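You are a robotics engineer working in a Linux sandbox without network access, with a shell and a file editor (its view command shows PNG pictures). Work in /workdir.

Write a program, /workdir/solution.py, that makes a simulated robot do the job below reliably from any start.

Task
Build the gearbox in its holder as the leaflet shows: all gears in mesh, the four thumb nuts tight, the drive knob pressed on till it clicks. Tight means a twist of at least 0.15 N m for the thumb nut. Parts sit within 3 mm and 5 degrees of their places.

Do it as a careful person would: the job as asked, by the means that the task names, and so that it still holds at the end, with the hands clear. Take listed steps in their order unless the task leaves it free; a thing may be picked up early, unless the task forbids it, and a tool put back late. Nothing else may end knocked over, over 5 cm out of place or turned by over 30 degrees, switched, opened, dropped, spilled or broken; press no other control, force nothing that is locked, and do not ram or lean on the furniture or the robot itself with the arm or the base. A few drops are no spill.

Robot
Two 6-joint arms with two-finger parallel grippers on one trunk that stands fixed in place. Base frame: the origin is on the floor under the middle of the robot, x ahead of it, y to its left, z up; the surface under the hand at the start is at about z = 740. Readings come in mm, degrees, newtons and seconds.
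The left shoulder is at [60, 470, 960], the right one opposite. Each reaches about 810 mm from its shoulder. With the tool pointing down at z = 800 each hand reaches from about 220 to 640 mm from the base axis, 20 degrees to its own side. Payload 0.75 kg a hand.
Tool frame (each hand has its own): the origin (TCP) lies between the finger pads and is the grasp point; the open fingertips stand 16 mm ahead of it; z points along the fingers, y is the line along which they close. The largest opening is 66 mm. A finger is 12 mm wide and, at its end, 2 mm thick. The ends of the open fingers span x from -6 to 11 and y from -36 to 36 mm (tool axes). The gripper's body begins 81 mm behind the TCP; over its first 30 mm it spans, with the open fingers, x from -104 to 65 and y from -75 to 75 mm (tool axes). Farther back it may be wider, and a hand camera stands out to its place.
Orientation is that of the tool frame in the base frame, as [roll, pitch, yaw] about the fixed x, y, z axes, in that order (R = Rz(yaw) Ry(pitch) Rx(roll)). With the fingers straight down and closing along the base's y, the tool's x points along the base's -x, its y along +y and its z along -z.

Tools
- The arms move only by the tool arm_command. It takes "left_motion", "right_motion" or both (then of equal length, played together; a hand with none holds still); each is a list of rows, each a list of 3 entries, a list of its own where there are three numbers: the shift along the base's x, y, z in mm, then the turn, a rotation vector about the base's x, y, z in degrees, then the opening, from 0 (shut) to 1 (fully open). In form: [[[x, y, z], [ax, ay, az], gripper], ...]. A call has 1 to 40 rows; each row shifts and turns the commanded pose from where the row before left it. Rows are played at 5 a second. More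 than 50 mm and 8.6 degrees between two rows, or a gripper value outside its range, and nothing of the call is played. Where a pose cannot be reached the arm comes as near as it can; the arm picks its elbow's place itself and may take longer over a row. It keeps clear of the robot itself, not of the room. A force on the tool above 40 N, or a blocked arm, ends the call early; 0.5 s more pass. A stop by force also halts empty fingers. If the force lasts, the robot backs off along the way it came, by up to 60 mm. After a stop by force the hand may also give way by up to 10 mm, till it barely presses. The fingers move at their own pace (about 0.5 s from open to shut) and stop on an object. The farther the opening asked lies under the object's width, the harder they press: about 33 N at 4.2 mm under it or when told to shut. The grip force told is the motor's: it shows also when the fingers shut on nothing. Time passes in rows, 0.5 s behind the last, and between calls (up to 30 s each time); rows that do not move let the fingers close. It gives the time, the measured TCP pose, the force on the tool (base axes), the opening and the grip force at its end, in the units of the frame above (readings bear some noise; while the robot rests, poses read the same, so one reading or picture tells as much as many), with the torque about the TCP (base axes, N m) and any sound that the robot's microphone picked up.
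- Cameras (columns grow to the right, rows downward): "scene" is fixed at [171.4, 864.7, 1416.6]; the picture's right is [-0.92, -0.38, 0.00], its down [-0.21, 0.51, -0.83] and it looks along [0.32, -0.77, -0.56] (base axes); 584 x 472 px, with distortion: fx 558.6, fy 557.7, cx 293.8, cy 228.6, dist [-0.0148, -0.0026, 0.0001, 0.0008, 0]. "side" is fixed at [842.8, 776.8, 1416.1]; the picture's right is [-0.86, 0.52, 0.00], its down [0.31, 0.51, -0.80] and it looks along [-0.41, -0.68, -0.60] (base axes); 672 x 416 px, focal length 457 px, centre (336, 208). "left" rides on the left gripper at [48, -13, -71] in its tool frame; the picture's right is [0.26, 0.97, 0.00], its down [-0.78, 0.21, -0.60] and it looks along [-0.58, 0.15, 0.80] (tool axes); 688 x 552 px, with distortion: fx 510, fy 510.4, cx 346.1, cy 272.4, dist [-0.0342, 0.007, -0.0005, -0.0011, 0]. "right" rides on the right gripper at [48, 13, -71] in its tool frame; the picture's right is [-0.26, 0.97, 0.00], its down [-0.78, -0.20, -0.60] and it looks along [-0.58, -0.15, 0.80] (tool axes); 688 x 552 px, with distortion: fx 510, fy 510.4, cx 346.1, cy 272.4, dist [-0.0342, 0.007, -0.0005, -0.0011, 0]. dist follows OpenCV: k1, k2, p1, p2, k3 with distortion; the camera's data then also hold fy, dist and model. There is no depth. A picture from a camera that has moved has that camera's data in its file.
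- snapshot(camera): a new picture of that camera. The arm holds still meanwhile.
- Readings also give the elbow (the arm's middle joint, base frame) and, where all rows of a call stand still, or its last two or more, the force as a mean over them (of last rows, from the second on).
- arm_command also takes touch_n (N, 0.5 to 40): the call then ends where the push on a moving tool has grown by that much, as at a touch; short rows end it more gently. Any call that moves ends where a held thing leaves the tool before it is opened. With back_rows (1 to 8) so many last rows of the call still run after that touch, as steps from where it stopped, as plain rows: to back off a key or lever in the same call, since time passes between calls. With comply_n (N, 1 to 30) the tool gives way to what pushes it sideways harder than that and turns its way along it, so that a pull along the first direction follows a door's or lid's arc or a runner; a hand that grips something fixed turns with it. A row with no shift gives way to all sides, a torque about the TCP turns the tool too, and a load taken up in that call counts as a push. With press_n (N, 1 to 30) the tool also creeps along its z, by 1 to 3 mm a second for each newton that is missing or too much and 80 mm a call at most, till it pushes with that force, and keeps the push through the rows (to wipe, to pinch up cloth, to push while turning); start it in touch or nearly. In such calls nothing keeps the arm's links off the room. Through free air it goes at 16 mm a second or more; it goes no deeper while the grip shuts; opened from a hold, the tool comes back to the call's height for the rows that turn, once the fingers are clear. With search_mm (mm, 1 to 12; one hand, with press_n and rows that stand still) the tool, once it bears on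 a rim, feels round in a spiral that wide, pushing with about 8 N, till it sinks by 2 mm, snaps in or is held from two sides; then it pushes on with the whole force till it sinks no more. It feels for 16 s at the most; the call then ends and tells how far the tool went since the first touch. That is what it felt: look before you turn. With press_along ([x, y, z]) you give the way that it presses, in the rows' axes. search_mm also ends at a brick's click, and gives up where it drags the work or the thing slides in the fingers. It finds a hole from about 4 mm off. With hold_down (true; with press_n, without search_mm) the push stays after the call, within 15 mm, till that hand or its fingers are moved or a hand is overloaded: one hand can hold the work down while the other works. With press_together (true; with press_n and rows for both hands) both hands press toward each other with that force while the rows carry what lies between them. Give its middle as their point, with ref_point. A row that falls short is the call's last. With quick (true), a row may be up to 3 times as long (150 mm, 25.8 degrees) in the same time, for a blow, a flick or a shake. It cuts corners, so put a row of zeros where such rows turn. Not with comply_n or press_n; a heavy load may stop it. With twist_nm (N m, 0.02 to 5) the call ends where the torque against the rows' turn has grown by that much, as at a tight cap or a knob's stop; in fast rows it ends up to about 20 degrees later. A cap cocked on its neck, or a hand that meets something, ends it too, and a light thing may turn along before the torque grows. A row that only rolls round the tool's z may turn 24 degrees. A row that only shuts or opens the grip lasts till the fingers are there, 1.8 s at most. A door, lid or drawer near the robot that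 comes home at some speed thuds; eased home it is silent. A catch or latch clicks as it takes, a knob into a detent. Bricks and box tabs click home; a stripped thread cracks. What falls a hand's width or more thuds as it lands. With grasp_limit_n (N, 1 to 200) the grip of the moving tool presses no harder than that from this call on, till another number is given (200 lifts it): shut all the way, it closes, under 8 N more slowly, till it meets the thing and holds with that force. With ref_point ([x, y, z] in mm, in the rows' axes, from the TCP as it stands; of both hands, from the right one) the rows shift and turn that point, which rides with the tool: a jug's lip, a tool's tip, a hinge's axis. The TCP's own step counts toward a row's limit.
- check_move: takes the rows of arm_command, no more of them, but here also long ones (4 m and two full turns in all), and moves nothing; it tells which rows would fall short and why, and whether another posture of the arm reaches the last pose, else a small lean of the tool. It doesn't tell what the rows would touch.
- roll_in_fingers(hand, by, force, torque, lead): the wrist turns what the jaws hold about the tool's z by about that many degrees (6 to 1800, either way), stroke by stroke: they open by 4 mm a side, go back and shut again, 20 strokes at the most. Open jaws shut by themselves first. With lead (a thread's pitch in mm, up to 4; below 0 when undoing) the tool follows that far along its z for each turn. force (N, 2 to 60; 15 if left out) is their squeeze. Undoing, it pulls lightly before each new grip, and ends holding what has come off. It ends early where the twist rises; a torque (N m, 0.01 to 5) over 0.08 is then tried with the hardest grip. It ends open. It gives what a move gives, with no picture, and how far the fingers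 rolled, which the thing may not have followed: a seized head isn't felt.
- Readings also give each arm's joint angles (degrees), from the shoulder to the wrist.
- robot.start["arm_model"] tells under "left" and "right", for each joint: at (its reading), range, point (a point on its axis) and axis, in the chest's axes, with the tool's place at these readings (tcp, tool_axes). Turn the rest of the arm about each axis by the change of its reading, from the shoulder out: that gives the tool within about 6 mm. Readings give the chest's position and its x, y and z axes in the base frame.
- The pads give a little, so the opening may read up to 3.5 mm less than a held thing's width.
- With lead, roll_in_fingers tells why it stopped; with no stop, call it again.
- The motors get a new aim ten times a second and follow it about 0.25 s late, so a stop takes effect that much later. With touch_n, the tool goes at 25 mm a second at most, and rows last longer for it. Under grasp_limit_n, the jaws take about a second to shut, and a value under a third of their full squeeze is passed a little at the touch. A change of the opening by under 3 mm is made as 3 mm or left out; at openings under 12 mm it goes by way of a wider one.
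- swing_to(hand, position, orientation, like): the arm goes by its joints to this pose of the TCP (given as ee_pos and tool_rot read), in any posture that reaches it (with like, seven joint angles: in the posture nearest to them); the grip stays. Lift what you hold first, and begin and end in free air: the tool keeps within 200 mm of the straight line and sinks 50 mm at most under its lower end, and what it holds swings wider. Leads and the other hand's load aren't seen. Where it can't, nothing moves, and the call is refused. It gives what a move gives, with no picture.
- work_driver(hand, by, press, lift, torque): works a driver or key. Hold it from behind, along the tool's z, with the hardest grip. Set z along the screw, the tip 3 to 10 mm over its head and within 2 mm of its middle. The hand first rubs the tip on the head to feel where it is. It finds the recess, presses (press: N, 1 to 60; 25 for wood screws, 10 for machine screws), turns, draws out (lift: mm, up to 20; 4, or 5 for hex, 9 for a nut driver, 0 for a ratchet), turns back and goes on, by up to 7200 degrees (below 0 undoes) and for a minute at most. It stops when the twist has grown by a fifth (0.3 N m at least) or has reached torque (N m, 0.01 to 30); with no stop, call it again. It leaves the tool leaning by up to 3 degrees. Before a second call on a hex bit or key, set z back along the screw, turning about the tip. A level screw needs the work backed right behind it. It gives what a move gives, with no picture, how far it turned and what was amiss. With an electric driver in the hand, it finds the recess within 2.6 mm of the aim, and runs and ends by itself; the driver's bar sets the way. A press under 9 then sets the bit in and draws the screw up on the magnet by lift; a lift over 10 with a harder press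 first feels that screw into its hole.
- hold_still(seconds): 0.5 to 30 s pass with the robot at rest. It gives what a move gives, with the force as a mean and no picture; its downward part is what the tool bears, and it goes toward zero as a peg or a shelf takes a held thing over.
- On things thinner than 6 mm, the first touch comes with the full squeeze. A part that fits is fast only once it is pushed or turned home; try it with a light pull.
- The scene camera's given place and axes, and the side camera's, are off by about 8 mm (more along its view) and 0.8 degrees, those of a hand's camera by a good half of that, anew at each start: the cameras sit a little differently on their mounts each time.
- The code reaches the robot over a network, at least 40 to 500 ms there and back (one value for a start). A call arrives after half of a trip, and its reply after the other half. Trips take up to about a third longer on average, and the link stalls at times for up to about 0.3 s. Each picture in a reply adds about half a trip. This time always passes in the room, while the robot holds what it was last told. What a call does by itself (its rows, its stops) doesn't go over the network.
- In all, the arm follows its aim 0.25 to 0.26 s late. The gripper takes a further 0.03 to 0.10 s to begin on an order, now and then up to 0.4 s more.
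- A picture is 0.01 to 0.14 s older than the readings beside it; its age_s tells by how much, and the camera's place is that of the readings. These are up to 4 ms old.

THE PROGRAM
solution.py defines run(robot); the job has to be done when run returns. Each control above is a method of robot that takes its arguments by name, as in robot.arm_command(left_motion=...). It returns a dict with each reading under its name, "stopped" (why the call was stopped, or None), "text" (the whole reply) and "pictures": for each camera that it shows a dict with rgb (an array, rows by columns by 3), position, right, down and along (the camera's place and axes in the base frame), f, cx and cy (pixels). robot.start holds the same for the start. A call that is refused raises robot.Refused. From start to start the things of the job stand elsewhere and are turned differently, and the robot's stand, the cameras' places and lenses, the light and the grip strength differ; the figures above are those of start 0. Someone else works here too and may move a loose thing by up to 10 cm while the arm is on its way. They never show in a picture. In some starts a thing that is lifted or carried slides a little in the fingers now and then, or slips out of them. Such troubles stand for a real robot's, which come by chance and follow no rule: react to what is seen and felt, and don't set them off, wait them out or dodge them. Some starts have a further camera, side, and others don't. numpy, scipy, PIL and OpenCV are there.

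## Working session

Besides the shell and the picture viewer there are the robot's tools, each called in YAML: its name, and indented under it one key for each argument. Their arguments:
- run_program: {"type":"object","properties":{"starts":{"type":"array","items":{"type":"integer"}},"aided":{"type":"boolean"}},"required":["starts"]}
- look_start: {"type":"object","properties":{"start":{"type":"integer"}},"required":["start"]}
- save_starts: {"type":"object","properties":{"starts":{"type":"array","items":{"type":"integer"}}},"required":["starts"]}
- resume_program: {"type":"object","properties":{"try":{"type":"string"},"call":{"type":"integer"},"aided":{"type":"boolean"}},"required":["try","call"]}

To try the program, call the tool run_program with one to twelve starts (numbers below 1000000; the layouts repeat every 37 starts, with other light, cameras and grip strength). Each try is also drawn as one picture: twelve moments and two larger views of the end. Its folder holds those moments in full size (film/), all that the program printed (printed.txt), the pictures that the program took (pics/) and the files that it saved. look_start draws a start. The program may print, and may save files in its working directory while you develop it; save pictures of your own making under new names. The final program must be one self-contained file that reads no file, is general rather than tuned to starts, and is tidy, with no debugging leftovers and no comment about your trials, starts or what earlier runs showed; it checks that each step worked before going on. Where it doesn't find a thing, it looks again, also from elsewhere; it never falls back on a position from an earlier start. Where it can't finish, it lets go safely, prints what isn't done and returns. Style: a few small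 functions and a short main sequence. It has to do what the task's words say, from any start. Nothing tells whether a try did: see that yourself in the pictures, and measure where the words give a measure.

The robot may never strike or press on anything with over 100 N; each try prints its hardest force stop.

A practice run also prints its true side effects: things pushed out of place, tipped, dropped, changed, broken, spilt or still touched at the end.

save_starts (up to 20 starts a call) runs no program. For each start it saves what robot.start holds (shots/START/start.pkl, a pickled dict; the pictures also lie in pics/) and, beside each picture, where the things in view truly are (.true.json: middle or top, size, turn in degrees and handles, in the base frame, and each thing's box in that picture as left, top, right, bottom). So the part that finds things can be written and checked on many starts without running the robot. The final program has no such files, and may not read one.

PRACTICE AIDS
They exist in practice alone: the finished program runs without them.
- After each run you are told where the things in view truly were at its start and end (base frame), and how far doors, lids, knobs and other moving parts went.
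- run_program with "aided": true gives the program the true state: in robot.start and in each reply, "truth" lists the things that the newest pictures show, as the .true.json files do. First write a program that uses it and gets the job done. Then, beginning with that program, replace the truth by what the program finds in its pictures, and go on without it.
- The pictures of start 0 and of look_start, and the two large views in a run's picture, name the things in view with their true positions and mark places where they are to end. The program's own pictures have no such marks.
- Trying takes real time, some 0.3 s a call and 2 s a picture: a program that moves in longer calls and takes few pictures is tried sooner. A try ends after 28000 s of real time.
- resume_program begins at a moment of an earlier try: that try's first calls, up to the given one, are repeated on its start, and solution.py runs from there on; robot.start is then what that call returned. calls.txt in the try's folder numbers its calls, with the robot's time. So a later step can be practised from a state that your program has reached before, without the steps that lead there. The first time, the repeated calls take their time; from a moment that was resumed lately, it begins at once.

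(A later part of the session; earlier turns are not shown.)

```bash
cd /workdir; ls; ls dev; wc -l dev/*.py solution.py
```

```text
__pycache__
dev
exp1.py
exp2.py
exp3.py
holders.py
lib0.py
pics
runs
shots
show.py
solution.py
start0
arm.py
base.pkl
build.sh
c1.py
cell.py
col.py
devlog.py
exp10.py
exp11.py
exp12.py
exp13.py
exp14.py
exp15.py
exp16.py
exp4.py
exp5.py
exp6.py
exp7.py
exp8.py
exp9.py
f1.py
f10.py
f11.py
f12.py
f13.py
f14.py
f2.py
f3.py
f4.py
f5.py
f6.py
f7.py
f8.py
f9.py
fg.py
fg2.py
fit_bal.pkl
fit_gea.pkl
fit_mid.pkl
fit_out.pkl
fit_pla.pkl
fit_rin.pkl
fit_sun.pkl
fit_thu.pkl
g1.py
g2.py
h1.py
h2.py
h3.py
h4.py
h5.py
h6.py
h7.py
holders.pkl
i1.py
i2.py
i3.py
job.py
k1.py
k2.py
k3.pkl
k3.py
k4.py
k5.pkl
k5.py
kin.py
last.py
m1.py
m2.py
mock.py
old1
p1.py
p2.py
parts.py
plan.py
s1.py
t1.py
t2.py
tools.py
v1.py
v2.py
v3.py
v4.py
v5.py
v6.py
v7.py
v8.py
vis.py
   281 dev/arm.py
    34 dev/c1.py
   288 dev/cell.py
    29 dev/col.py
    59 dev/devlog.py
    29 dev/exp10.py
    33 dev/exp11.py
    25 dev/exp12.py
     8 dev/exp13.py
     5 dev/exp14.py
    62 dev/exp15.py
    66 dev/exp16.py
    29 dev/exp4.py
    20 dev/exp5.py
    30 dev/exp6.py
    22 dev/exp7.py
    24 dev/exp8.py
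    20 dev/exp9.py
    14 dev/f1.py
    14 dev/f10.py
    18 dev/f11.py
    10 dev/f12.py
    20 dev/f13.py
    10 dev/f14.py
     5 dev/f2.py
     7 dev/f3.py
     9 dev/f4.py
    12 dev/f5.py
     9 dev/f6.py
     8 dev/f7.py
    12 dev/f8.py
    17 dev/f9.py
    28 dev/fg.py
    34 dev/fg2.py
    23 dev/g1.py
    17 dev/g2.py
    25 dev/h1.py
    39 dev/h2.py
    10 dev/h3.py
    24 dev/h4.py
    15 dev/h5.py
    13 dev/h6.py
    13 dev/h7.py
     8 dev/i1.py
    14 dev/i2.py
    24 dev/i3.py
   301 dev/job.py
     5 dev/k1.py
    35 dev/k2.py
    19 dev/k3.py
    23 dev/k4.py
    25 dev/k5.py
    23 dev/kin.py
   196 dev/last.py
    74 dev/m1.py
    21 dev/m2.py
    45 dev/mock.py
    18 dev/p1.py
    14 dev/p2.py
   222 dev/parts.py
    88 dev/plan.py
    14 dev/s1.py
     7 dev/t1.py
     8 dev/t2.py
    88 dev/tools.py
     4 dev/v1.py
     3 dev/v2.py
     9 dev/v3.py
     8 dev/v4.py
    15 dev/v5.py
     5 dev/v6.py
    10 dev/v7.py
    11 dev/v8.py
   266 dev/vis.py
  1694 solution.py
  4767 total
```

```bash
cd /workdir/dev; cat build.sh; cat arm.py
```

```text
#!/bin/bash
cd /workdir/dev; cat vis.py arm.py parts.py cell.py plan.py job.py last.py devlog.py "$@" | grep -v -E '^from (vis|arm|parts|cell|job|plan|tools|devlog) import' > ../solution.py; python3 -m py_compile ../solution.py
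from vis import *

JOINT_AXES = (2, 1, 1, 0, 1, 0)
JOINT_LIMITS = np.array([[-170, -100, 5, -100, 10, -165], [170, 68, 172, 100, 120, 165]])
MASSES = ((1, (12, 0, 205), 0.79), (2, (105, 0, 0), 0.32), (3, (51, 0, 0), 0.41), (4, (47, 0, 0), 0.12), (5, (0, 0, 0), 0.7))
# Degrees by which each joint's aim has to lead it: always, per N m of load, in moving, and per N m in moving.
LEADS = np.array([[0, 0, 0.17, 0], [0, -0.19, 0.5, 0.085], [0, -0.13, 0.22, 0.055],
                  [0, -0.8, 0.1, 0.2], [0, -0.75, 0.1, 0.2], [0, 0, 0.14, 0]])
LEAD_SPREAD = np.array([[0.03, 0, 0.06, 0], [0.15, 0.03, 0.15, 0.025], [0.1, 0.03, 0.1, 0.02],
                        [0.05, 0.4, 0.05, 0.1], [0.05, 0.25, 0.05, 0.1], [0.03, 0, 0.05, 0]])
LEAST_STEP = np.array([0.05, 0.1, 0.15, 0.2, 0.12, 0.2])
BREAKAWAY = np.array([0.25, 0.3, 0.5, 0.7, 0.7, 0.7])
SHAKE = np.array([0.6, 0, 0, 1.1, 1.1, 1.0])


class Setback(Exception):
    """Something went amiss that another try may mend."""


def links(q):
    """Frames of the six joints and of the tool, from the shoulder."""
    frames, T = [], np.eye(4)
    for axis, angle, (x, z) in zip(JOINT_AXES, np.radians(q - (0, 0, 90, 0, 0, 0)),
                                   ((0, 0), (0, 0), (59.55, 300), (200, 0), (100, 0), (105, 0))):
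        step, i, j = shift(x, 0, z), (axis + 1) % 3, (axis + 2) % 3
        step[i, i] = step[j, j] = np.cos(angle)
        step[j, i], step[i, j] = np.sin(angle), -np.sin(angle)
        T = T @ step
        frames.append(T)
    return frames + [T @ np.array([[0, 0, 1, 95.0], [0, 1, 0, 0], [-1, 0, 0, 0], [0, 0, 0, 1]])]


def jacobian(q, point=(0, 0, 0)):
    """Shift (mm) of a point of the tool and its turn (degrees), in base axes, for each degree of each joint."""
    frames = links(q)
    axes = np.array([T[:3, a] for T, a in zip(frames, JOINT_AXES)])
    arms = apply(frames[-1], point) - [T[:3, 3] for T in frames[:6]]
    return np.c_[np.radians(np.cross(axes, arms)), axes].T


def gravity(q):
    """Torque (N m) that the arm's weight puts on each joint."""
    frames = links(q)
    pulls = [(k, apply(frames[k], centre), 9.81e-3 * mass) for k, centre, mass in MASSES]
    return np.array([sum(weight * ((p[0] - T[0, 3]) * T[1, axis] - (p[1] - T[1, 3]) * T[0, axis]) for k, p, weight in pulls if k >= j)
                     for j, (T, axis) in enumerate(zip(frames, JOINT_AXES))])


def solve_joints(T):
    """Joint angles for a tool pose given from the shoulder, and how far the wrist is stretched (mm)."""
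    wrist = T[:3, 3] - 200 * T[:3, 2]
    upper, far = np.hypot(59.55, 300), np.linalg.norm(wrist)
    at_shoulder = np.arccos(np.clip((upper ** 2 + far ** 2 - 300 ** 2) / (2 * upper * far), -1, 1))
    at_elbow = np.arccos(np.clip((far ** 2 - upper ** 2 - 300 ** 2) / (2 * upper * 300), -1, 1))
    kink = np.arctan2(59.55, 300)
    waist, shoulder = np.arctan2(wrist[1], wrist[0]), np.arccos(wrist[2] / far) - at_shoulder - kink
    c, s = np.cos(waist), np.sin(waist)
    cp, sp = np.sin(shoulder + at_elbow + kink), -np.cos(shoulder + at_elbow + kink)
    R = np.array([[c * cp, s * cp, -sp], [-s, c, 0], [c * sp, s * sp, cp]]) @ T[:3, :3]
    return np.degrees([waist, shoulder, at_elbow + kink, np.arctan2(R[1, 2], -R[2, 2]),
                       np.arccos(np.clip(R[0, 2], -1, 1)), np.arctan2(R[0, 1], -R[0, 0])]), far


def gap(A, B):
    """Shift and turn, in base axes, that take pose A to pose B."""
    return np.r_[B[:3, 3] - A[:3, 3], twist(frame(rot=B[:3, :3] @ A[:3, :3].T))[3:]]


def leaning(heading, lean):
    """Tool orientation with the fingers down, tipped by lean toward the heading; they close level."""
    return turn(z=heading) @ turn(y=180 - lean)


def heading_of(T):
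    return yaw_of(T @ turn(y=-180))


def told_pose(position, orientation):
    return frame(position, Rotation.from_euler('xyz', orientation, degrees=True).as_matrix())


def camera_pose(data):
    U, _, V = np.linalg.svd(np.array([data['right'], data['down'], data['along']]).T)
    return frame(data['position'], U @ V)


class Arm:
    """One arm. Poses are true ones: the arm's build errors, its sag and its friction are made up for here."""

    def __init__(self, robot, name):
        self.robot, self.name = robot, name
        start = robot.start
        self.shoulder = np.add(start['chest position'], start['arm_model'][name]['point'][1])
        self.signs = np.array([-1, 1, 1, -1, 1, -1]) if name == 'left' else np.ones(6)
        self.given_mount = untwist(np.array([48.1, -12.8, -70.8, -31.14, -23.97, 72.44]) if name == 'left' else
                                   np.array([48.1, 12.8, -70.8, -25.67, -33.36, 100.79]))
        self.leads, self.doubts = LEADS.copy(), np.array([np.diag(spread ** 2) for spread in LEAD_SPREAD])
        self.set_errors(np.zeros(17))
        self.opening, self.anchored, self.heard = 66.0, False, []
        self.read(start)
        self.command = self.motor_pose(self.at_ease())

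    def set_errors(self, errors):
        """Errors of the six joint zeros, of the camera's mount (six) and of the arm's foot (five)."""
        self.errors, self.zeros = errors, errors[:6]
        self.mount = self.given_mount @ untwist(errors[6:12])
        self.foot = shift(*self.shoulder) @ untwist(np.r_[errors[12:], 0])

    def motor_pose(self, q):
        return shift(*self.shoulder) @ links(q)[-1]

    def pose_at(self, q):
        return self.foot @ links(q + self.zeros)[-1]

    @property
    def pose(self):
        return self.pose_at(self.q)

    def joints_for(self, T):
        return solve_joints(inv(self.foot) @ T)[0] - self.zeros

    def stretch(self, T):
        """How far the wrist is from the shoulder for this pose; endless where a joint cannot do it."""
        q, far = solve_joints(inv(self.foot) @ T)
        q = q - self.zeros
        return far if (q > JOINT_LIMITS[0]).all() and (q < JOINT_LIMITS[1]).all() else np.inf

    def bearing(self, point):
        return np.degrees(np.arctan2(point[1] - self.shoulder[1], point[0] - self.shoulder[0]))

    def swing(self, T):
        """How far the tool's heading is turned from the way in which the arm points."""
        return wrap(heading_of(T) - self.bearing(T[:3, 3]))

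    def match_joints(self, q, T, weight):
        """Joint angles near these that give the pose, which is the finer reading."""
        J, W = jacobian(q), np.square([1, 1, 1, weight, weight, weight])
        return q + np.linalg.solve(J.T @ (J * W[:, None]) + np.eye(6), J.T @ (W * gap(self.motor_pose(q), T)))

    def read(self, reply):
        told = told_pose(reply[self.name + '_ee_pos'], reply[self.name + '_tool_rot'])
        self.angles = reply[self.name + '_joint angles']
        self.q = self.match_joints(np.array(self.angles)[[0, 1, 3, 4, 5, 6]] * self.signs, told, 1)
        self.width, self.push = reply[self.name + '_width'], reply[self.name + '_contact_force'][2]
        self.moment = np.array(reply[self.name + '_moment'])
        self.heard += [reply['heard']] if reply.get('heard') else []
        self.reply = reply

    def look(self):
        data = self.robot.snapshot(camera=self.name)['pictures'][self.name]
        told = frame(self.motor_pose(self.q)[:3, 3], (camera_pose(data) @ inv(self.given_mount))[:3, :3])
        self.q = self.match_joints(self.q, told, 10)
        return data

    def terms(self, q, way, push=0):
        load = gravity(q) + (push * np.degrees(jacobian(q)[2]) / 1000 if push else 0)
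        return np.c_[np.ones(6), load, way, way * np.abs(load)]

    def aim_for(self, q, way, push=0):
        """Aims that bring the joints to q, each moving its way (0: at rest), while the tool bears down with push."""
        return q + (self.leads * self.terms(q, way, push)).sum(1)

    def at_ease(self):
        return self.aim_for(self.q, np.zeros(6))

    def learn(self, way):
        """Take note of the leads at which the joints that went these ways have come to rest."""
        for j, x in enumerate(self.terms(self.q, way)):
            if way[j]:
                P = self.doubts[j] + np.diag((0.15 * LEAD_SPREAD[j]) ** 2)
                gain = P @ x / (x @ P @ x + 0.18 ** 2)
                self.leads[j] += gain * np.clip(self.aim[j] - self.q[j] - x @ self.leads[j], -0.6, 0.6)
                self.doubts[j] = P - np.outer(gain, x @ P)

    def anchor(self):
        """Swing to where the tool is anyway, so that rows start from a known command."""
        if not self.anchored:
            T = self.motor_pose(self.at_ease())
            position, orientation = T[:3, 3].round(1), Rotation.from_matrix(T[:3, :3]).as_euler('xyz', degrees=True).round(1)
            try:
                self.read(self.robot.swing_to(hand=self.name, position=position.tolist(), orientation=orientation.tolist(), like=self.angles))
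                self.command, self.anchored = told_pose(position, orientation), not self.reply['stopped']
            except self.robot.Refused:
                pass

    def rows_to(self, T, longest):
        """Rows that take the command to this pose; they are rounded as the robot rounds them."""
        step, rows = gap(self.command, T), []
        for left in range(int(max(np.linalg.norm(step[:3]) / 49, np.linalg.norm(step[3:]) / 8.5) / longest) + 1, 0, -1):
            step = gap(self.command, T) / left
            move, spin = step[:3].round(1), step[3:].round(2)
            self.command = frame(self.command[:3, 3] + move, (turn(*spin) @ self.command)[:3, :3])
            rows.append([move.tolist(), spin.tolist(), min(self.opening / 66, 1.0)])
        return rows

    def play(self, aims, opening=None, after=0, **options):
        """Send joint aims as rows of the arm's command; the opening changes after so many of them."""
        rows = []
        for k, aim in enumerate(aims):
            if opening is not None and k == after:
                self.opening = float(opening)
            rows += self.rows_to(self.motor_pose(aim), 3 if options.get('quick') else 1)
        self.aim = aims[-1]
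        for k in range(0, len(rows), 40):
            self.read(self.robot.arm_command(**{self.name + '_motion': rows[k:k + 40]}, **options))
            if self.reply['stopped']:
                self.command, self.anchored = self.motor_pose(self.q), False
                raise Setback(f'the {self.name} arm {self.reply["stopped"]}')

    def path(self, A, B, speed):
        """Poses from A to B, swinging about the shoulder, a row apart and easing in and out."""
        ends = []
        for T in (A, B):
            bearing = self.bearing(T[:3, 3])
            place = apply(turn(z=-bearing), T[:3, 3] - self.shoulder)
            ends.append(np.r_[bearing, place, self.swing(T), twist(turn(y=-180) @ turn(z=-heading_of(T)) @ T)[3:]])
        whole, step = gap(A, B), ends[1] - ends[0]
        n = int(max(np.linalg.norm(whole[:3]) / speed, np.linalg.norm(whole[3:]) / 6, abs(step[4]) / 7)) + 2
        t = np.arange(1, n + 1) / n
        return [shift(*self.shoulder) @ turn(z=v[0]) @ shift(*v[1:4]) @ leaning(v[4], 0) @ turn(*v[5:])
                for v in ends[0] + np.outer(t - 0.4 * np.sin(2 * np.pi * t) / (2 * np.pi), step)]

    def aims_along(self, poses, push=0):
        """Aims that lead through these poses, and how far each joint has then gone since it last turned round."""
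        aims, last, run = [], self.q, np.zeros(6)
        for goal in map(self.joints_for, poses):
            run, last = np.where((goal - last) * run > 0, run, 0) + goal - last, goal
            aims.append(self.aim_for(goal, np.sign(run) * (np.abs(run) > 0.08), push))
        return aims, run

    def move(self, *poses, speed=35, settle=True, **options):
        """Go through free air, by way of these poses."""
        self.anchor()
        aims, run = self.aims_along([U for A, B in zip((self.pose,) + poses, poses) for U in self.path(A, B, speed)])
        self.play(aims + settle * aims[-1:], **options)
        if settle:
            say('   move', self.aim - self.q - (self.leads * self.terms(self.q, np.sign(run))).sum(1), np.sign(run) * (np.abs(run) > 0.8), twist(inv(poses[-1]) @ self.pose)[:3], 'F %.1f' % self.push)  # dev
            self.learn(np.sign(run) * (np.abs(run) > 0.8))

    def grip(self, opening, **options):
        """Move the fingers alone, with the joints at ease."""
        self.play(2 * [self.at_ease()], opening, after=1, **options)

    def line_up(self, T, point, lever, within):
        """Nudge the joints till a swing of the shoulder alone would bring the tool's point down to its place at T.

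        The lever (mm) is how far from that point a wrong yaw tells."""
        q = self.joints_for(T)
        q[1] += 7 / jacobian(q, point)[2, 1]
        if apply(self.pose, point)[2] - apply(T, point)[2] > 11:
            self.move(self.pose_at(q), speed=5)
        for tries in range(8):
            J = jacobian(self.q + self.zeros, point)
            miss = np.r_[apply(T, point) - apply(self.pose, point), gap(self.pose, T)[3:]]
            left = miss - J[:, 1] * miss[2] / J[2, 1]
            amiss, askew = np.hypot(*left[:2]) + lever * abs(np.radians(left[5])), np.hypot(*left[3:5]) > 0.9 + 0.1 * tries
            say('   line', (turn(z=-self.q[0])[:3, :3] @ left[:3])[:2], left[3:], 'h %.1f' % -miss[2], 'F %.1f' % self.push)  # dev
            rows, joints = (range(6), range(6)) if askew or amiss > 4 else ((0, 1, 2, 5), (0, 1, 4, 5))
            step = np.zeros(6)
            step[list(joints)] = np.linalg.solve(J[np.ix_(rows, joints)], miss[list(rows)])
            height = step[1] * -J[2, 1]
            step[1] = 0 if 3.5 < height < 12 else (7 - height) / J[2, 1]
            way = np.sign(step) * (np.abs(step) > LEAST_STEP)
            if amiss < within + 0.08 * tries and not askew or not way.any() or tries == 7:
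                return
            aim, kick = self.aim_for(self.q + step * np.abs(way), way), way * np.maximum(BREAKAWAY - np.abs(step), 0)
            self.play([aim + kick, aim - 0.4 * kick, aim - 0.4 * kick])

    def sink(self, depth, toward=None, push=0, shake=0):
        """Lower the tool by its shoulder; the other joints rest, or go to the pose given. Gives whether it was free."""
        J = jacobian(self.q + self.zeros)
        step = np.zeros(6) if toward is None else self.joints_for(toward) - self.q
        step[1] += (-depth - J[2] @ step) / J[2, 1]
        way = np.sign(step) * (np.abs(step) > 1.7 * LEAST_STEP)
        way[1] = 1
        n = int(depth / 2.5) + 1
        aims = [self.aim_for(self.q + step * (k + 1) / n, way, push) for k in range(n)]
        self.play(aims + [aims[-1] + SHAKE * shake * k for k in (1, -0.9, 0.75, -0.6, 0.45, -0.3) if shake] + aims[-1:])
        if self.push < 4.5 and not push and not shake:
            self.learn(np.eye(6)[1])
        return self.push < 6
```

```bash
cd /workdir/dev; cat cell.py plan.py
```

```text
from arm import *
from parts import *

ERROR_SPREAD = np.array([1.5, 1, 1, 4, 3, 3, 4, 4, 4, 0.3, 0.3, 0.3, 8, 5, 3, 0.35, 0.35])
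STANDING, CASING = (10, 10, 1.0, 0.2, 0.2, 10), (1, 1, 0.5, 0.1, 0.1, 0.4)
CORE_IN_VIEW, CORE_UNDER_LOAD = (1.5, 1.5, 0.1, 0.1, 0.1, 5), (0.4, 0.4, 0.4, 0.1, 0.1, 1.5)
WOOD = (24, 42, 0.35, 0.75, 0.3, 9)
SWEEP = ((15, 260, -30), (12, 440, -10), (-8, 440, -10), (-15, 260, -30), (-28, 440, -10),
         (-42, 270, -30), (-48, 440, -12), (-66, 400, -22), (-68, 270, -30))
HOLDER_VIEWS = ((0, 0, 0, 280), (-15, 0, 0, 260), (0, -30, 0, 240), (15, 0, -30, 220), (30, -30, 0, 230),
                (32, 0, 0, 200), (30, 30, 0, 230), (15, 0, 30, 220), (0, 30, 0, 240), (0, 0, 60, 320), (0, 0, -60, 320))
PLATFORM = (185 - 1e5, 0, 1e5, 833)


class Unfinished(Exception):
    pass


class View(Picture):
    """A hand camera's picture, with the posture in which it was taken."""

    def __init__(self, arm):
        super().__init__(arm.look())
        self.arm, self.q = arm, arm.q
        self.fingers, self.hsv = (fingers_shape(arm.width), inv(arm.mount)), None
        hidden = np.zeros(self.rgb.shape[:2], np.uint8)
        for side in (-1, 1):
            corners = finger_corners(arm.width, side)
            corners[12:] = (corners[8:12] + corners[12:]) / 2
            cv2.fillConvexPoly(hidden, cv2.convexHull(self.project(apply(inv(arm.mount), corners)).astype(np.int32)), 1)
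        self.clear = cv2.dilate(hidden, np.ones((9, 9))) == 0

    @property
    def camera(self):
        return self.arm.pose_at(self.q) @ self.arm.mount

    def on_level(self, uv, z):
        """Where the rays through these pixels meet the level z."""
        C = self.camera
        rays = self.rays(uv) @ C[:3, :3].T
        return C[:3, 3] + rays * (z - C[2, 3]) / np.minimum(rays[:, 2:], -0.05)

    def mask(self, colour):
        """The pixels of this colour, leaving out the hand's own fingers."""
        if self.hsv is None:
            self.hsv = cv2.cvtColor(self.smooth / 255, cv2.COLOR_RGB2HSV)
            self.hsv[..., 0] = (self.hsv[..., 0] + 30) % 360 - 30
            wood = cv2.inRange(self.hsv, (24, 0.35, 0.15), (42, 0.68, 1)) > 0
            self.hsv[..., 2] /= np.percentile(self.hsv[wood, 2], 60) if wood.any() else 0.6
        return (cv2.inRange(self.hsv, colour[0::2], colour[1::2]) > 0) & self.clear

    def match(self, shape, guesses, reach, spread, others=()):
        """Best fit near these poses (base frame): the pose, the share of edge matched, and the share in view."""
        C = inv(self.camera)
        others = [self.fingers] + [(other, C @ T) for other, T in others]
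        starts = self.search(shape, [C @ T for T in guesses], reach, others)[:3]
        fits = [self.fit(shape, T, spread, others, (5, 3, 2, 2), prior=C @ self.settle(inv(C) @ T, guesses[0])) for _, T in starts]
        if not fits:
            return guesses[0], 0.0, 0.0
        T, share, _ = max(fits, key=lambda fit: fit[1])
        eye = inv(T)[:3, 3]
        return inv(C) @ T, share, len(self.outline(shape, T, others)[0]) / (~shape.hides(shape.samples(eye)[0], eye)).sum()

    def settle(self, T, like):
        """T moved along its line of sight to the height of the other pose, and tilted as that is."""
        eye = self.camera[:3, 3]
        place = eye + (T[:3, 3] - eye) * (like[2, 3] - eye[2]) / (T[2, 3] - eye[2])
        return frame(place, (like @ turn(z=yaw_of(inv(like) @ T)))[:3, :3])

    def spot(self, part, foot, known=()):
        """Share of matched edge and pose of each such part that stands at this level, away from the known places."""
        found, wood = [], self.mask(WOOD)
        mask = cv2.morphologyEx(self.mask(part.colour).astype(np.uint8), cv2.MORPH_CLOSE, np.ones((3, 3)))
        for pixels in blobs(cv2.morphologyEx(mask, cv2.MORPH_OPEN, np.ones((2, 2)))):
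            points = self.on_level(pixels, foot + 0.7 * part.posts[0, 3] * (part is not SUN) + 10 * (part is SUN))
            (x, y), radius = cv2.minEnclosingCircle(points[:, :2].astype(np.float32))
            if not 0.6 * part.radius < radius < 1.25 * part.radius + 12 or not within_reach(x, y) or \
                    any(np.hypot(x - T[0, 3], y - T[1, 3]) < part.radius for T in known):
                continue
            around = Shape()
            around.circle(max(part.radius, 26 * (part is BEARING)) + 18, TABLE, x, y)
            uv = self.project(apply(inv(self.camera), around.points)).astype(int).clip(0, self.size - 1)
            if wood[uv[:, 1], uv[:, 0]].mean() < 0.3:
                continue
            guesses = [shift(x, y, foot) @ turn(z=a) for a in part.yaws(max(part.period / 18, 5))]
            T, share, seen = self.match(part.shape, guesses, 8 + part.radius / 3, STANDING)
            if share > 0.6 and seen > 0.7 and abs(T[2, 3] - foot) < 5:
                found.append((share * seen, upright(T)))
        return found


def within_reach(x, y):
    return x > 150 and np.hypot(x - 60, abs(y) - 470) < 800


def blobs(mask, least=30):
    count, labels, stats, _ = cv2.connectedComponentsWithStats(mask.astype(np.uint8))
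    return [np.argwhere(labels == k)[:, ::-1] for k in range(1, count) if stats[k, cv2.CC_STAT_AREA] >= least]


class Thing:
    """A part as last seen: on the table, or built in."""

    def __init__(self, part, pose):
        self.part, self.shape, self.pose, self.built = part, part.shape, pose, False


class Cell:
    """The two arms and what is known of the table."""

    def __init__(self, robot):
        self.arms = [Arm(robot, 'left'), Arm(robot, 'right')]
        self.holder, self.sightings, self.things, self.stand, self.busy = None, [], [], None, None
        self.casing, self.core, self.load = plate_shape(), None, None

    def park(self, arm):
        arm.move(shift(z=max(0, 960 - arm.pose[2, 3])) @ arm.pose, shift(*arm.shoulder[:2], 1010) @ shift(270) @ leaning(0, 0))
        arm.anchored = False

    def use(self, arm):
        """Get the other arm out of this one's way."""
        for other in self.arms:
            if other is not arm and other.name == self.busy:
                self.park(other)
        self.busy = arm.name

    def sweep(self, arm, swing=0):
        """Pictures of this arm's half of the table."""
        views, side = [], np.sign(arm.shoulder[1])
        self.use(arm)
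        arm.move(shift(z=max(0, 960 - arm.pose[2, 3])) @ arm.pose, settle=False)
        for bearing, reach, lean in SWEEP:
            arm.move(shift(*arm.shoulder[:2], 1010) @ turn(z=side * bearing + swing) @ shift(reach) @ leaning(0, lean), opening=66)
            views.append(View(arm))
        return views

    def spot_holder(self, views):
        """The holder's pose as the best of these pictures shows it, or None."""
        best, pose = 170, None
        for view in views:
            red, blue = view.smooth[..., 0], view.smooth[..., 2]
            white = ((blue > 0.7 * red) & (blue > 1.6 * np.median(blue))).astype(np.uint8)
            for pixels in blobs(cv2.morphologyEx(white, cv2.MORPH_OPEN, np.ones((13, 13))), 2000):
                (x, y), size, yaw = cv2.minAreaRect(view.on_level(pixels[::7], PLATE)[:, :2].astype(np.float32))
                if 75 < min(size) and max(size) < 135:
                    guesses = [inv(view.camera) @ shift(x, y, PLATE + z) @ turn(z=yaw + a + b)
                               for z in (-20, 0, 20) for a in (0, 90) for b in (-5, 0, 5)]
                    T, share = self.fit_holder(view, guesses, 30)[:2]
                    merit = share ** 2 * len(view.outline(HOLDER, T, [view.fingers])[0])
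                    if merit > best:
                        best, pose = merit, upright(view.camera @ T)
        return pose

    def fit_holder(self, view, guesses, reach):
        fits = [view.fit(HOLDER, T, (20, 20, 20, 5, 5, 5), [view.fingers], (10, 8, 6, 4, 3, 2, 2))
                for _, T in view.search(HOLDER, guesses, reach, [view.fingers])[:3]]
        return max(fits, key=lambda fit: fit[1], default=(np.eye(4), 0.0, None))

    def view_pose(self, arm, point, lean, swing, roll, distance, floor):
        """Tool pose from which the camera looks at the point, as near as the arm gets."""
        R = leaning(arm.bearing(point) + swing, lean) @ turn(z=roll)
        T = shift(*(point - apply(R @ arm.mount, (0, 0, distance)))) @ R
        T[2, 3] = max(T[2, 3], floor)
        for _ in range(60):
            if solve_joints(inv(arm.foot) @ T)[1] > 585:
                T[:2, 3] -= 0.01 * (T[:2, 3] - arm.shoulder[:2])
        return T

    def calibrate(self, arm):
        """Look at the holder from many sides, and learn the arm's errors from what is seen."""
        seen = 0
        self.use(arm)
        for lean, swing, roll, distance in HOLDER_VIEWS:
            arm.move(self.view_pose(arm, apply(self.holder, (0, 0, 35)), lean, swing, roll, distance, PLATE + 145))
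            view = View(arm)
            guesses = [inv(view.camera) @ self.holder @ shift(z=z) @ turn(z=a)
                       for z in ((-20, -10, 0, 10, 20) if seen < 4 else (0,)) for a in ((-6, -3, 0, 3, 6) if seen < 4 else (0,))]
            T, share, info = self.fit_holder(view, guesses, 110 if seen < 4 else 30)
            if share > 0.62:
                seen += 1
                self.add_sighting(view, T, info)
                self.adjust()
        return seen >= 7

    def add_sighting(self, view, T, info):
        spread = np.linalg.inv(info) + np.diag(np.square([0.15, 0.15, 0.15, 0.04, 0.04, 0.04]))
        self.sightings.append((view.arm, view.q, T, np.linalg.cholesky(np.linalg.inv(spread)).T))

    def adjust(self):
        """The arms' errors and the holder's place that agree best with all sightings."""
        def misses(x):
            self.holder = shift(x[0], x[1], PLATE) @ turn(z=x[2])
            for arm, errors in zip(self.arms, x[3:].reshape(2, -1)):
                arm.set_errors(errors)
            return np.array([W @ twist(inv(arm.pose_at(q) @ arm.mount @ T) @ self.holder) for arm, q, T, W in self.sightings])

        x = np.concatenate([self.holder[:2, 3], [yaw_of(self.holder)]] + [arm.errors for arm in self.arms])
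        hold = np.diag(np.r_[0, 0, 0, np.tile(1 / ERROR_SPREAD ** 2, 2)])
        for _ in range(2):
            miss = misses(x)
            J = np.stack([(misses(x + 1e-3 * e) - miss) / 1e-3 for e in np.eye(len(x))], 2)
            weight = np.ones(len(miss))
            for _ in range(8):
                step = -np.linalg.solve(np.einsum('n,nij,nik->jk', weight, J, J) + hold,
                                        np.einsum('n,nij,ni->j', weight, J, miss) + hold @ x)
                weight = 1 / (1 + ((miss + J @ step) ** 2).sum(1) / 25)
            x = x + step
        return misses(x)

    def note(self, views):
        """Add the parts that these pictures show and that are not known yet."""
        for part in PARTS:
            missing = part.count - sum(thing.part is part for thing in self.things)
            known = [thing.pose for thing in self.things]
            found = [find for view in views for foot in part.feet for find in view.spot(part, foot, known)] if missing else []
            for merit, T in sorted(found, key=lambda find: -find[0]):
                if missing and merit > 0.68 and self.is_free(T[:2, 3], part.radius / 2):
                    self.things.append(Thing(part, T))
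                    missing -= 1
                    if part is BEARING and T[2, 3] > TABLE + 8:
                        self.stand = T[:2, 3]
        return len(self.things) == sum(part.count for part in PARTS)

    def is_free(self, place, radius):
        return np.abs(apply(inv(self.holder), (*place, PLATE))[:2]).max() > 50 + radius and \
            all(np.linalg.norm(place - thing.pose[:2, 3]) > radius + 0.8 * thing.part.radius for thing in self.things)

    def is_over_gearbox(self, T):
        return np.abs((inv(self.holder) @ T)[:2, 3]).max() < 60

    def posts(self, but=None, at=None):
        """All that stands up from the table, as upright cylinders; for work at the gearbox, not its wide bodies."""
        posts = [(*apply(self.holder, (x, y, 0))[:2], 3, PLATE + STUD_TOP) for x, y in STUDS]
        posts += [(*apply(self.holder, (x, y, 0))[:2], 29, PLATE) for x in (-30, 30) for y in (-30, 30)] + [PLATFORM]
        bearing, inside = but is not None and but.part is BEARING, at is not None and self.is_over_gearbox(at)
        if self.stand is not None and not bearing:
            posts += [(*self.stand, 35, TABLE + 6), (*self.stand, 7, TABLE + 23)]
        for thing in self.things:
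            if thing is not but:
                posts += [post for post in thing.part.posts_at(thing.pose)
                          if not (thing.built and inside) or post[2] < 12 or post[3] > PLATE + 80 and not bearing]
        return np.array(posts)

    def around(self, thing, T):
        """Shapes and poses of what may hide part of a thing at this pose."""
        near = [(other.part.shape, other.pose) for other in self.things
                if other is not thing and np.linalg.norm(other.pose[:2, 3] - T[:2, 3]) < 100]
        return near + [(HOLDER, self.holder)]

    def register(self, view):
        """The small shift at which this picture shows the gearbox; the pose of its loose core is brought up to date."""
        C = inv(view.camera)
        others = [view.fingers] + ([(self.load.part.shape, C @ self.load.pose)] if self.load else [])
        T, share, _ = view.fit(self.casing, C @ self.holder, CASING, others, (8, 6, 4, 3, 2, 2), about=shift(z=50))
        error = inv(C) @ T @ inv(self.holder) if share > 0.58 else np.eye(4)
        say('  casing', twist(shift(z=-50) @ inv(self.holder) @ inv(C) @ T @ shift(z=50)), 'share %.2f' % share, len(view.outline(self.casing, T, others)[0]))  # dev
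        LOG[-1].setdefault('fits', []).append((self.casing, T))  # dev
        if self.core:
            C = C @ error
            others += [(self.casing, C @ self.holder)] + [(t.shape, C @ t.pose) for t in self.things if t.built and t.part is BEARING]
            T, share, _ = view.fit(self.core.shape, C @ self.core.pose, CORE_UNDER_LOAD if self.load else CORE_IN_VIEW, others,
                                   (10, 8, 6, 4, 3, 2, 2))
            say('  core', twist(inv(self.core.pose) @ inv(C) @ T), twist(inv(self.holder) @ inv(C) @ T), 'share %.2f' % share, len(view.outline(self.core.shape, T, others)[0]))  # dev
            LOG[-1]['fits'].append((self.core.shape, T))  # dev
            if share > 0.55:
                self.core.pose = shift(*(inv(C) @ T)[:2, 3], self.core.pose[2, 3]) @ turn(z=yaw_of(inv(C) @ T))
        return error

    def watch(self, arm, point, distance=190, swing=0):
        """A picture of the point from above, with the hand clear of everything."""
        self.use(arm)
        lean = np.clip((np.linalg.norm(point[:2] - arm.shoulder[:2]) - 640) / 4, 0, 25) - np.clip((330 - point[0]) / 3, 0, 30)
        T, posts = self.view_pose(arm, point, lean, swing, 0, distance, TABLE + 70), self.posts()
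        while clearance(apply(T, hand_skin(66)), posts) < 18:
            T = self.view_pose(arm, point, lean, swing, 0, distance, T[2, 3] + 10)
        self.travel(arm, T, opening=66)
        return View(arm)

    def travel(self, arm, T, hang=20, **options):
        """Go straight to the pose if the way is clear, else up, over and down; hang is how far the load reaches down."""
        high = PLATE + 112 + hang
        A = arm.pose
        hand, posts = hand_skin(arm.opening, options.get('opening', arm.opening)), self.posts()
        if self.load is None and all(clearance(apply(U, hand), posts) > 10 for U in arm.path(A, T, 12)):
            return arm.move(T, speed=25, **options)
        if A[2, 3] < high - 3:
            arm.move(shift(z=high - A[2, 3]) @ A, speed=25, settle=False)
        return arm.move(*[shift(z=high - T[2, 3]) @ T][:int(T[2, 3] < high - 3)], T, **options)
from cell import *

LEANS = (0, 8, 15, 20, 25, 30, 35, 40, 45, 50)
STRETCH = 592


def rate(arm, T, hand, posts):
    """Merit of a tool pose: clear of the posts, well within reach, and with the wrist little twisted."""
    swing = abs(arm.swing(T))
    stretch = np.inf if swing > 145 else max(arm.stretch(T), arm.stretch(shift(z=max(0, PLATE + 135 - T[2, 3])) @ T))
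    if stretch > STRETCH or apply(T, BODY_SKIN)[:, 2].min() < TABLE + 8:
        return -np.inf
    room = clearance(apply(T, hand), posts)
    return -np.inf if room < 1 else -24 / min(room, 14) - max(stretch - 570, 0) / 15 - (swing / 60) ** 2


def best_pose(arm, poses, hand, posts):
    return max(((rate(arm, T, hand, posts), T) for T in poses), key=lambda pair: pair[0])


def best_stroke(arm, poses, hand, posts):
    """Merit and poses of the best clockwise stroke, given tool poses 10 degrees apart all round a nut."""
    merits = np.array([rate(arm, T, hand, posts) for T in poses])
    strokes = [np.arange(k, k - n, -1) for k in range(len(poses)) for n in range(7, 24, 2)]
    merit, stroke = max(((merits[stroke].min() + len(stroke) / 3 - 4.5, stroke) for stroke in strokes), key=lambda pair: pair[0])
    return min(merit, -1.7), [poses[k] for k in stroke]


def choose_grip(cell, arm, thing, goals):
    """Merit, tool pose for taking the thing, and the pose in which the thing is then set down."""
    part, here, there = thing.part, cell.posts(thing, thing.pose), cell.posts(thing, goals[0])
    wide, narrow = (hand_skin(part.width, min(part.width + more, 66)) for more in (14, 7))
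    own = part.posts[1:] if part is RING else part.posts[2:]
    best = (-np.inf, None, None)
    for lean in LEANS:
        cost = lean / 12 + max(lean - 35, 0) / 3
        for grip in part.grips(lean):
            if -3.4 - cost < best[0] or part in (RING, OUTPUT, MIDDLE) and clearance(apply(grip, wide), own) < 3:
                continue
            take, pick = best_pose(arm, [thing.pose @ copy @ grip for copy in part.copies()], wide, here)
            if take - 1.7 - cost > best[0]:
                places = [goal @ copy @ grip for goal in goals for copy in part.copies()]
                if part is NUT and cell.is_over_gearbox(goals[0]):
                    put, (place, *_) = best_stroke(arm, places, narrow, there)
                else:
                    put, place = best_pose(arm, places, narrow, there)
                if take + put - cost > best[0]:
                    best = (take + put - cost, pick, place @ inv(pick) @ thing.pose)
    return best


def free_places(cell, thing):
    """Places on the table with room round them, those first that both arms reach best."""
    others = np.array([(*other.pose[:2, 3], other.part.radius) for other in cell.things if other is not thing] +
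                      [(*cell.stand, 35)] * (cell.stand is not None))
    places = []
    for x in range(310 + int(thing.part.radius), 620, 15):
        for y in range(-360, 361, 15):
            beside = np.maximum(np.abs(apply(inv(cell.holder), (x, y, PLATE))[:2]) - (65, 75), 0)
            room = min(np.linalg.norm(beside), (np.hypot(others[:, 0] - x, others[:, 1] - y) - others[:, 2]).min()) - thing.part.radius
            if room > 12:
                places.append((np.hypot(x - 60, abs(y) + 470) - 3 * min(room, 40), x, y))
    return [shift(x, y, TABLE) for _, x, y in sorted(places)]


def choose_way(cell, things, goals):
    """Arm, thing and goals for the next pick: these goals if they can be reached well, else a place on the way."""
    merit, arm, thing = max(((choose_grip(cell, arm, thing, goals)[0], arm, thing) for thing in things for arm in cell.arms),
                            key=lambda way: way[0])
    best = (merit, arm, thing, goals)
    if merit > -13:
        return best[1:]
    places = free_places(cell, things[0])[:60:6]
    tries = [(thing, place) for place in places for thing in things]
    for count, (thing, place) in enumerate(tries):
        stops = [place @ turn(z=a) for a in thing.part.yaws(15)]
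        (first, _, stop), arm = max(((choose_grip(cell, arm, thing, stops), arm) for arm in cell.arms), key=lambda way: way[0][0])
        if first > -np.inf:
            now, thing.pose = thing.pose, stop
            second = max(choose_grip(cell, arm, thing, goals)[0] for arm in cell.arms)
            thing.pose = now
            if min(first, second) - 3 > best[0]:
                best = (min(first, second) - 3, arm, thing, [stop])
        if best[0] > -14 - count / 2:
            break
    if best[0] == -np.inf:
        raise Unfinished(f'no way was found to take the {things[0].part.name} to its place')
    return best[1:]
```

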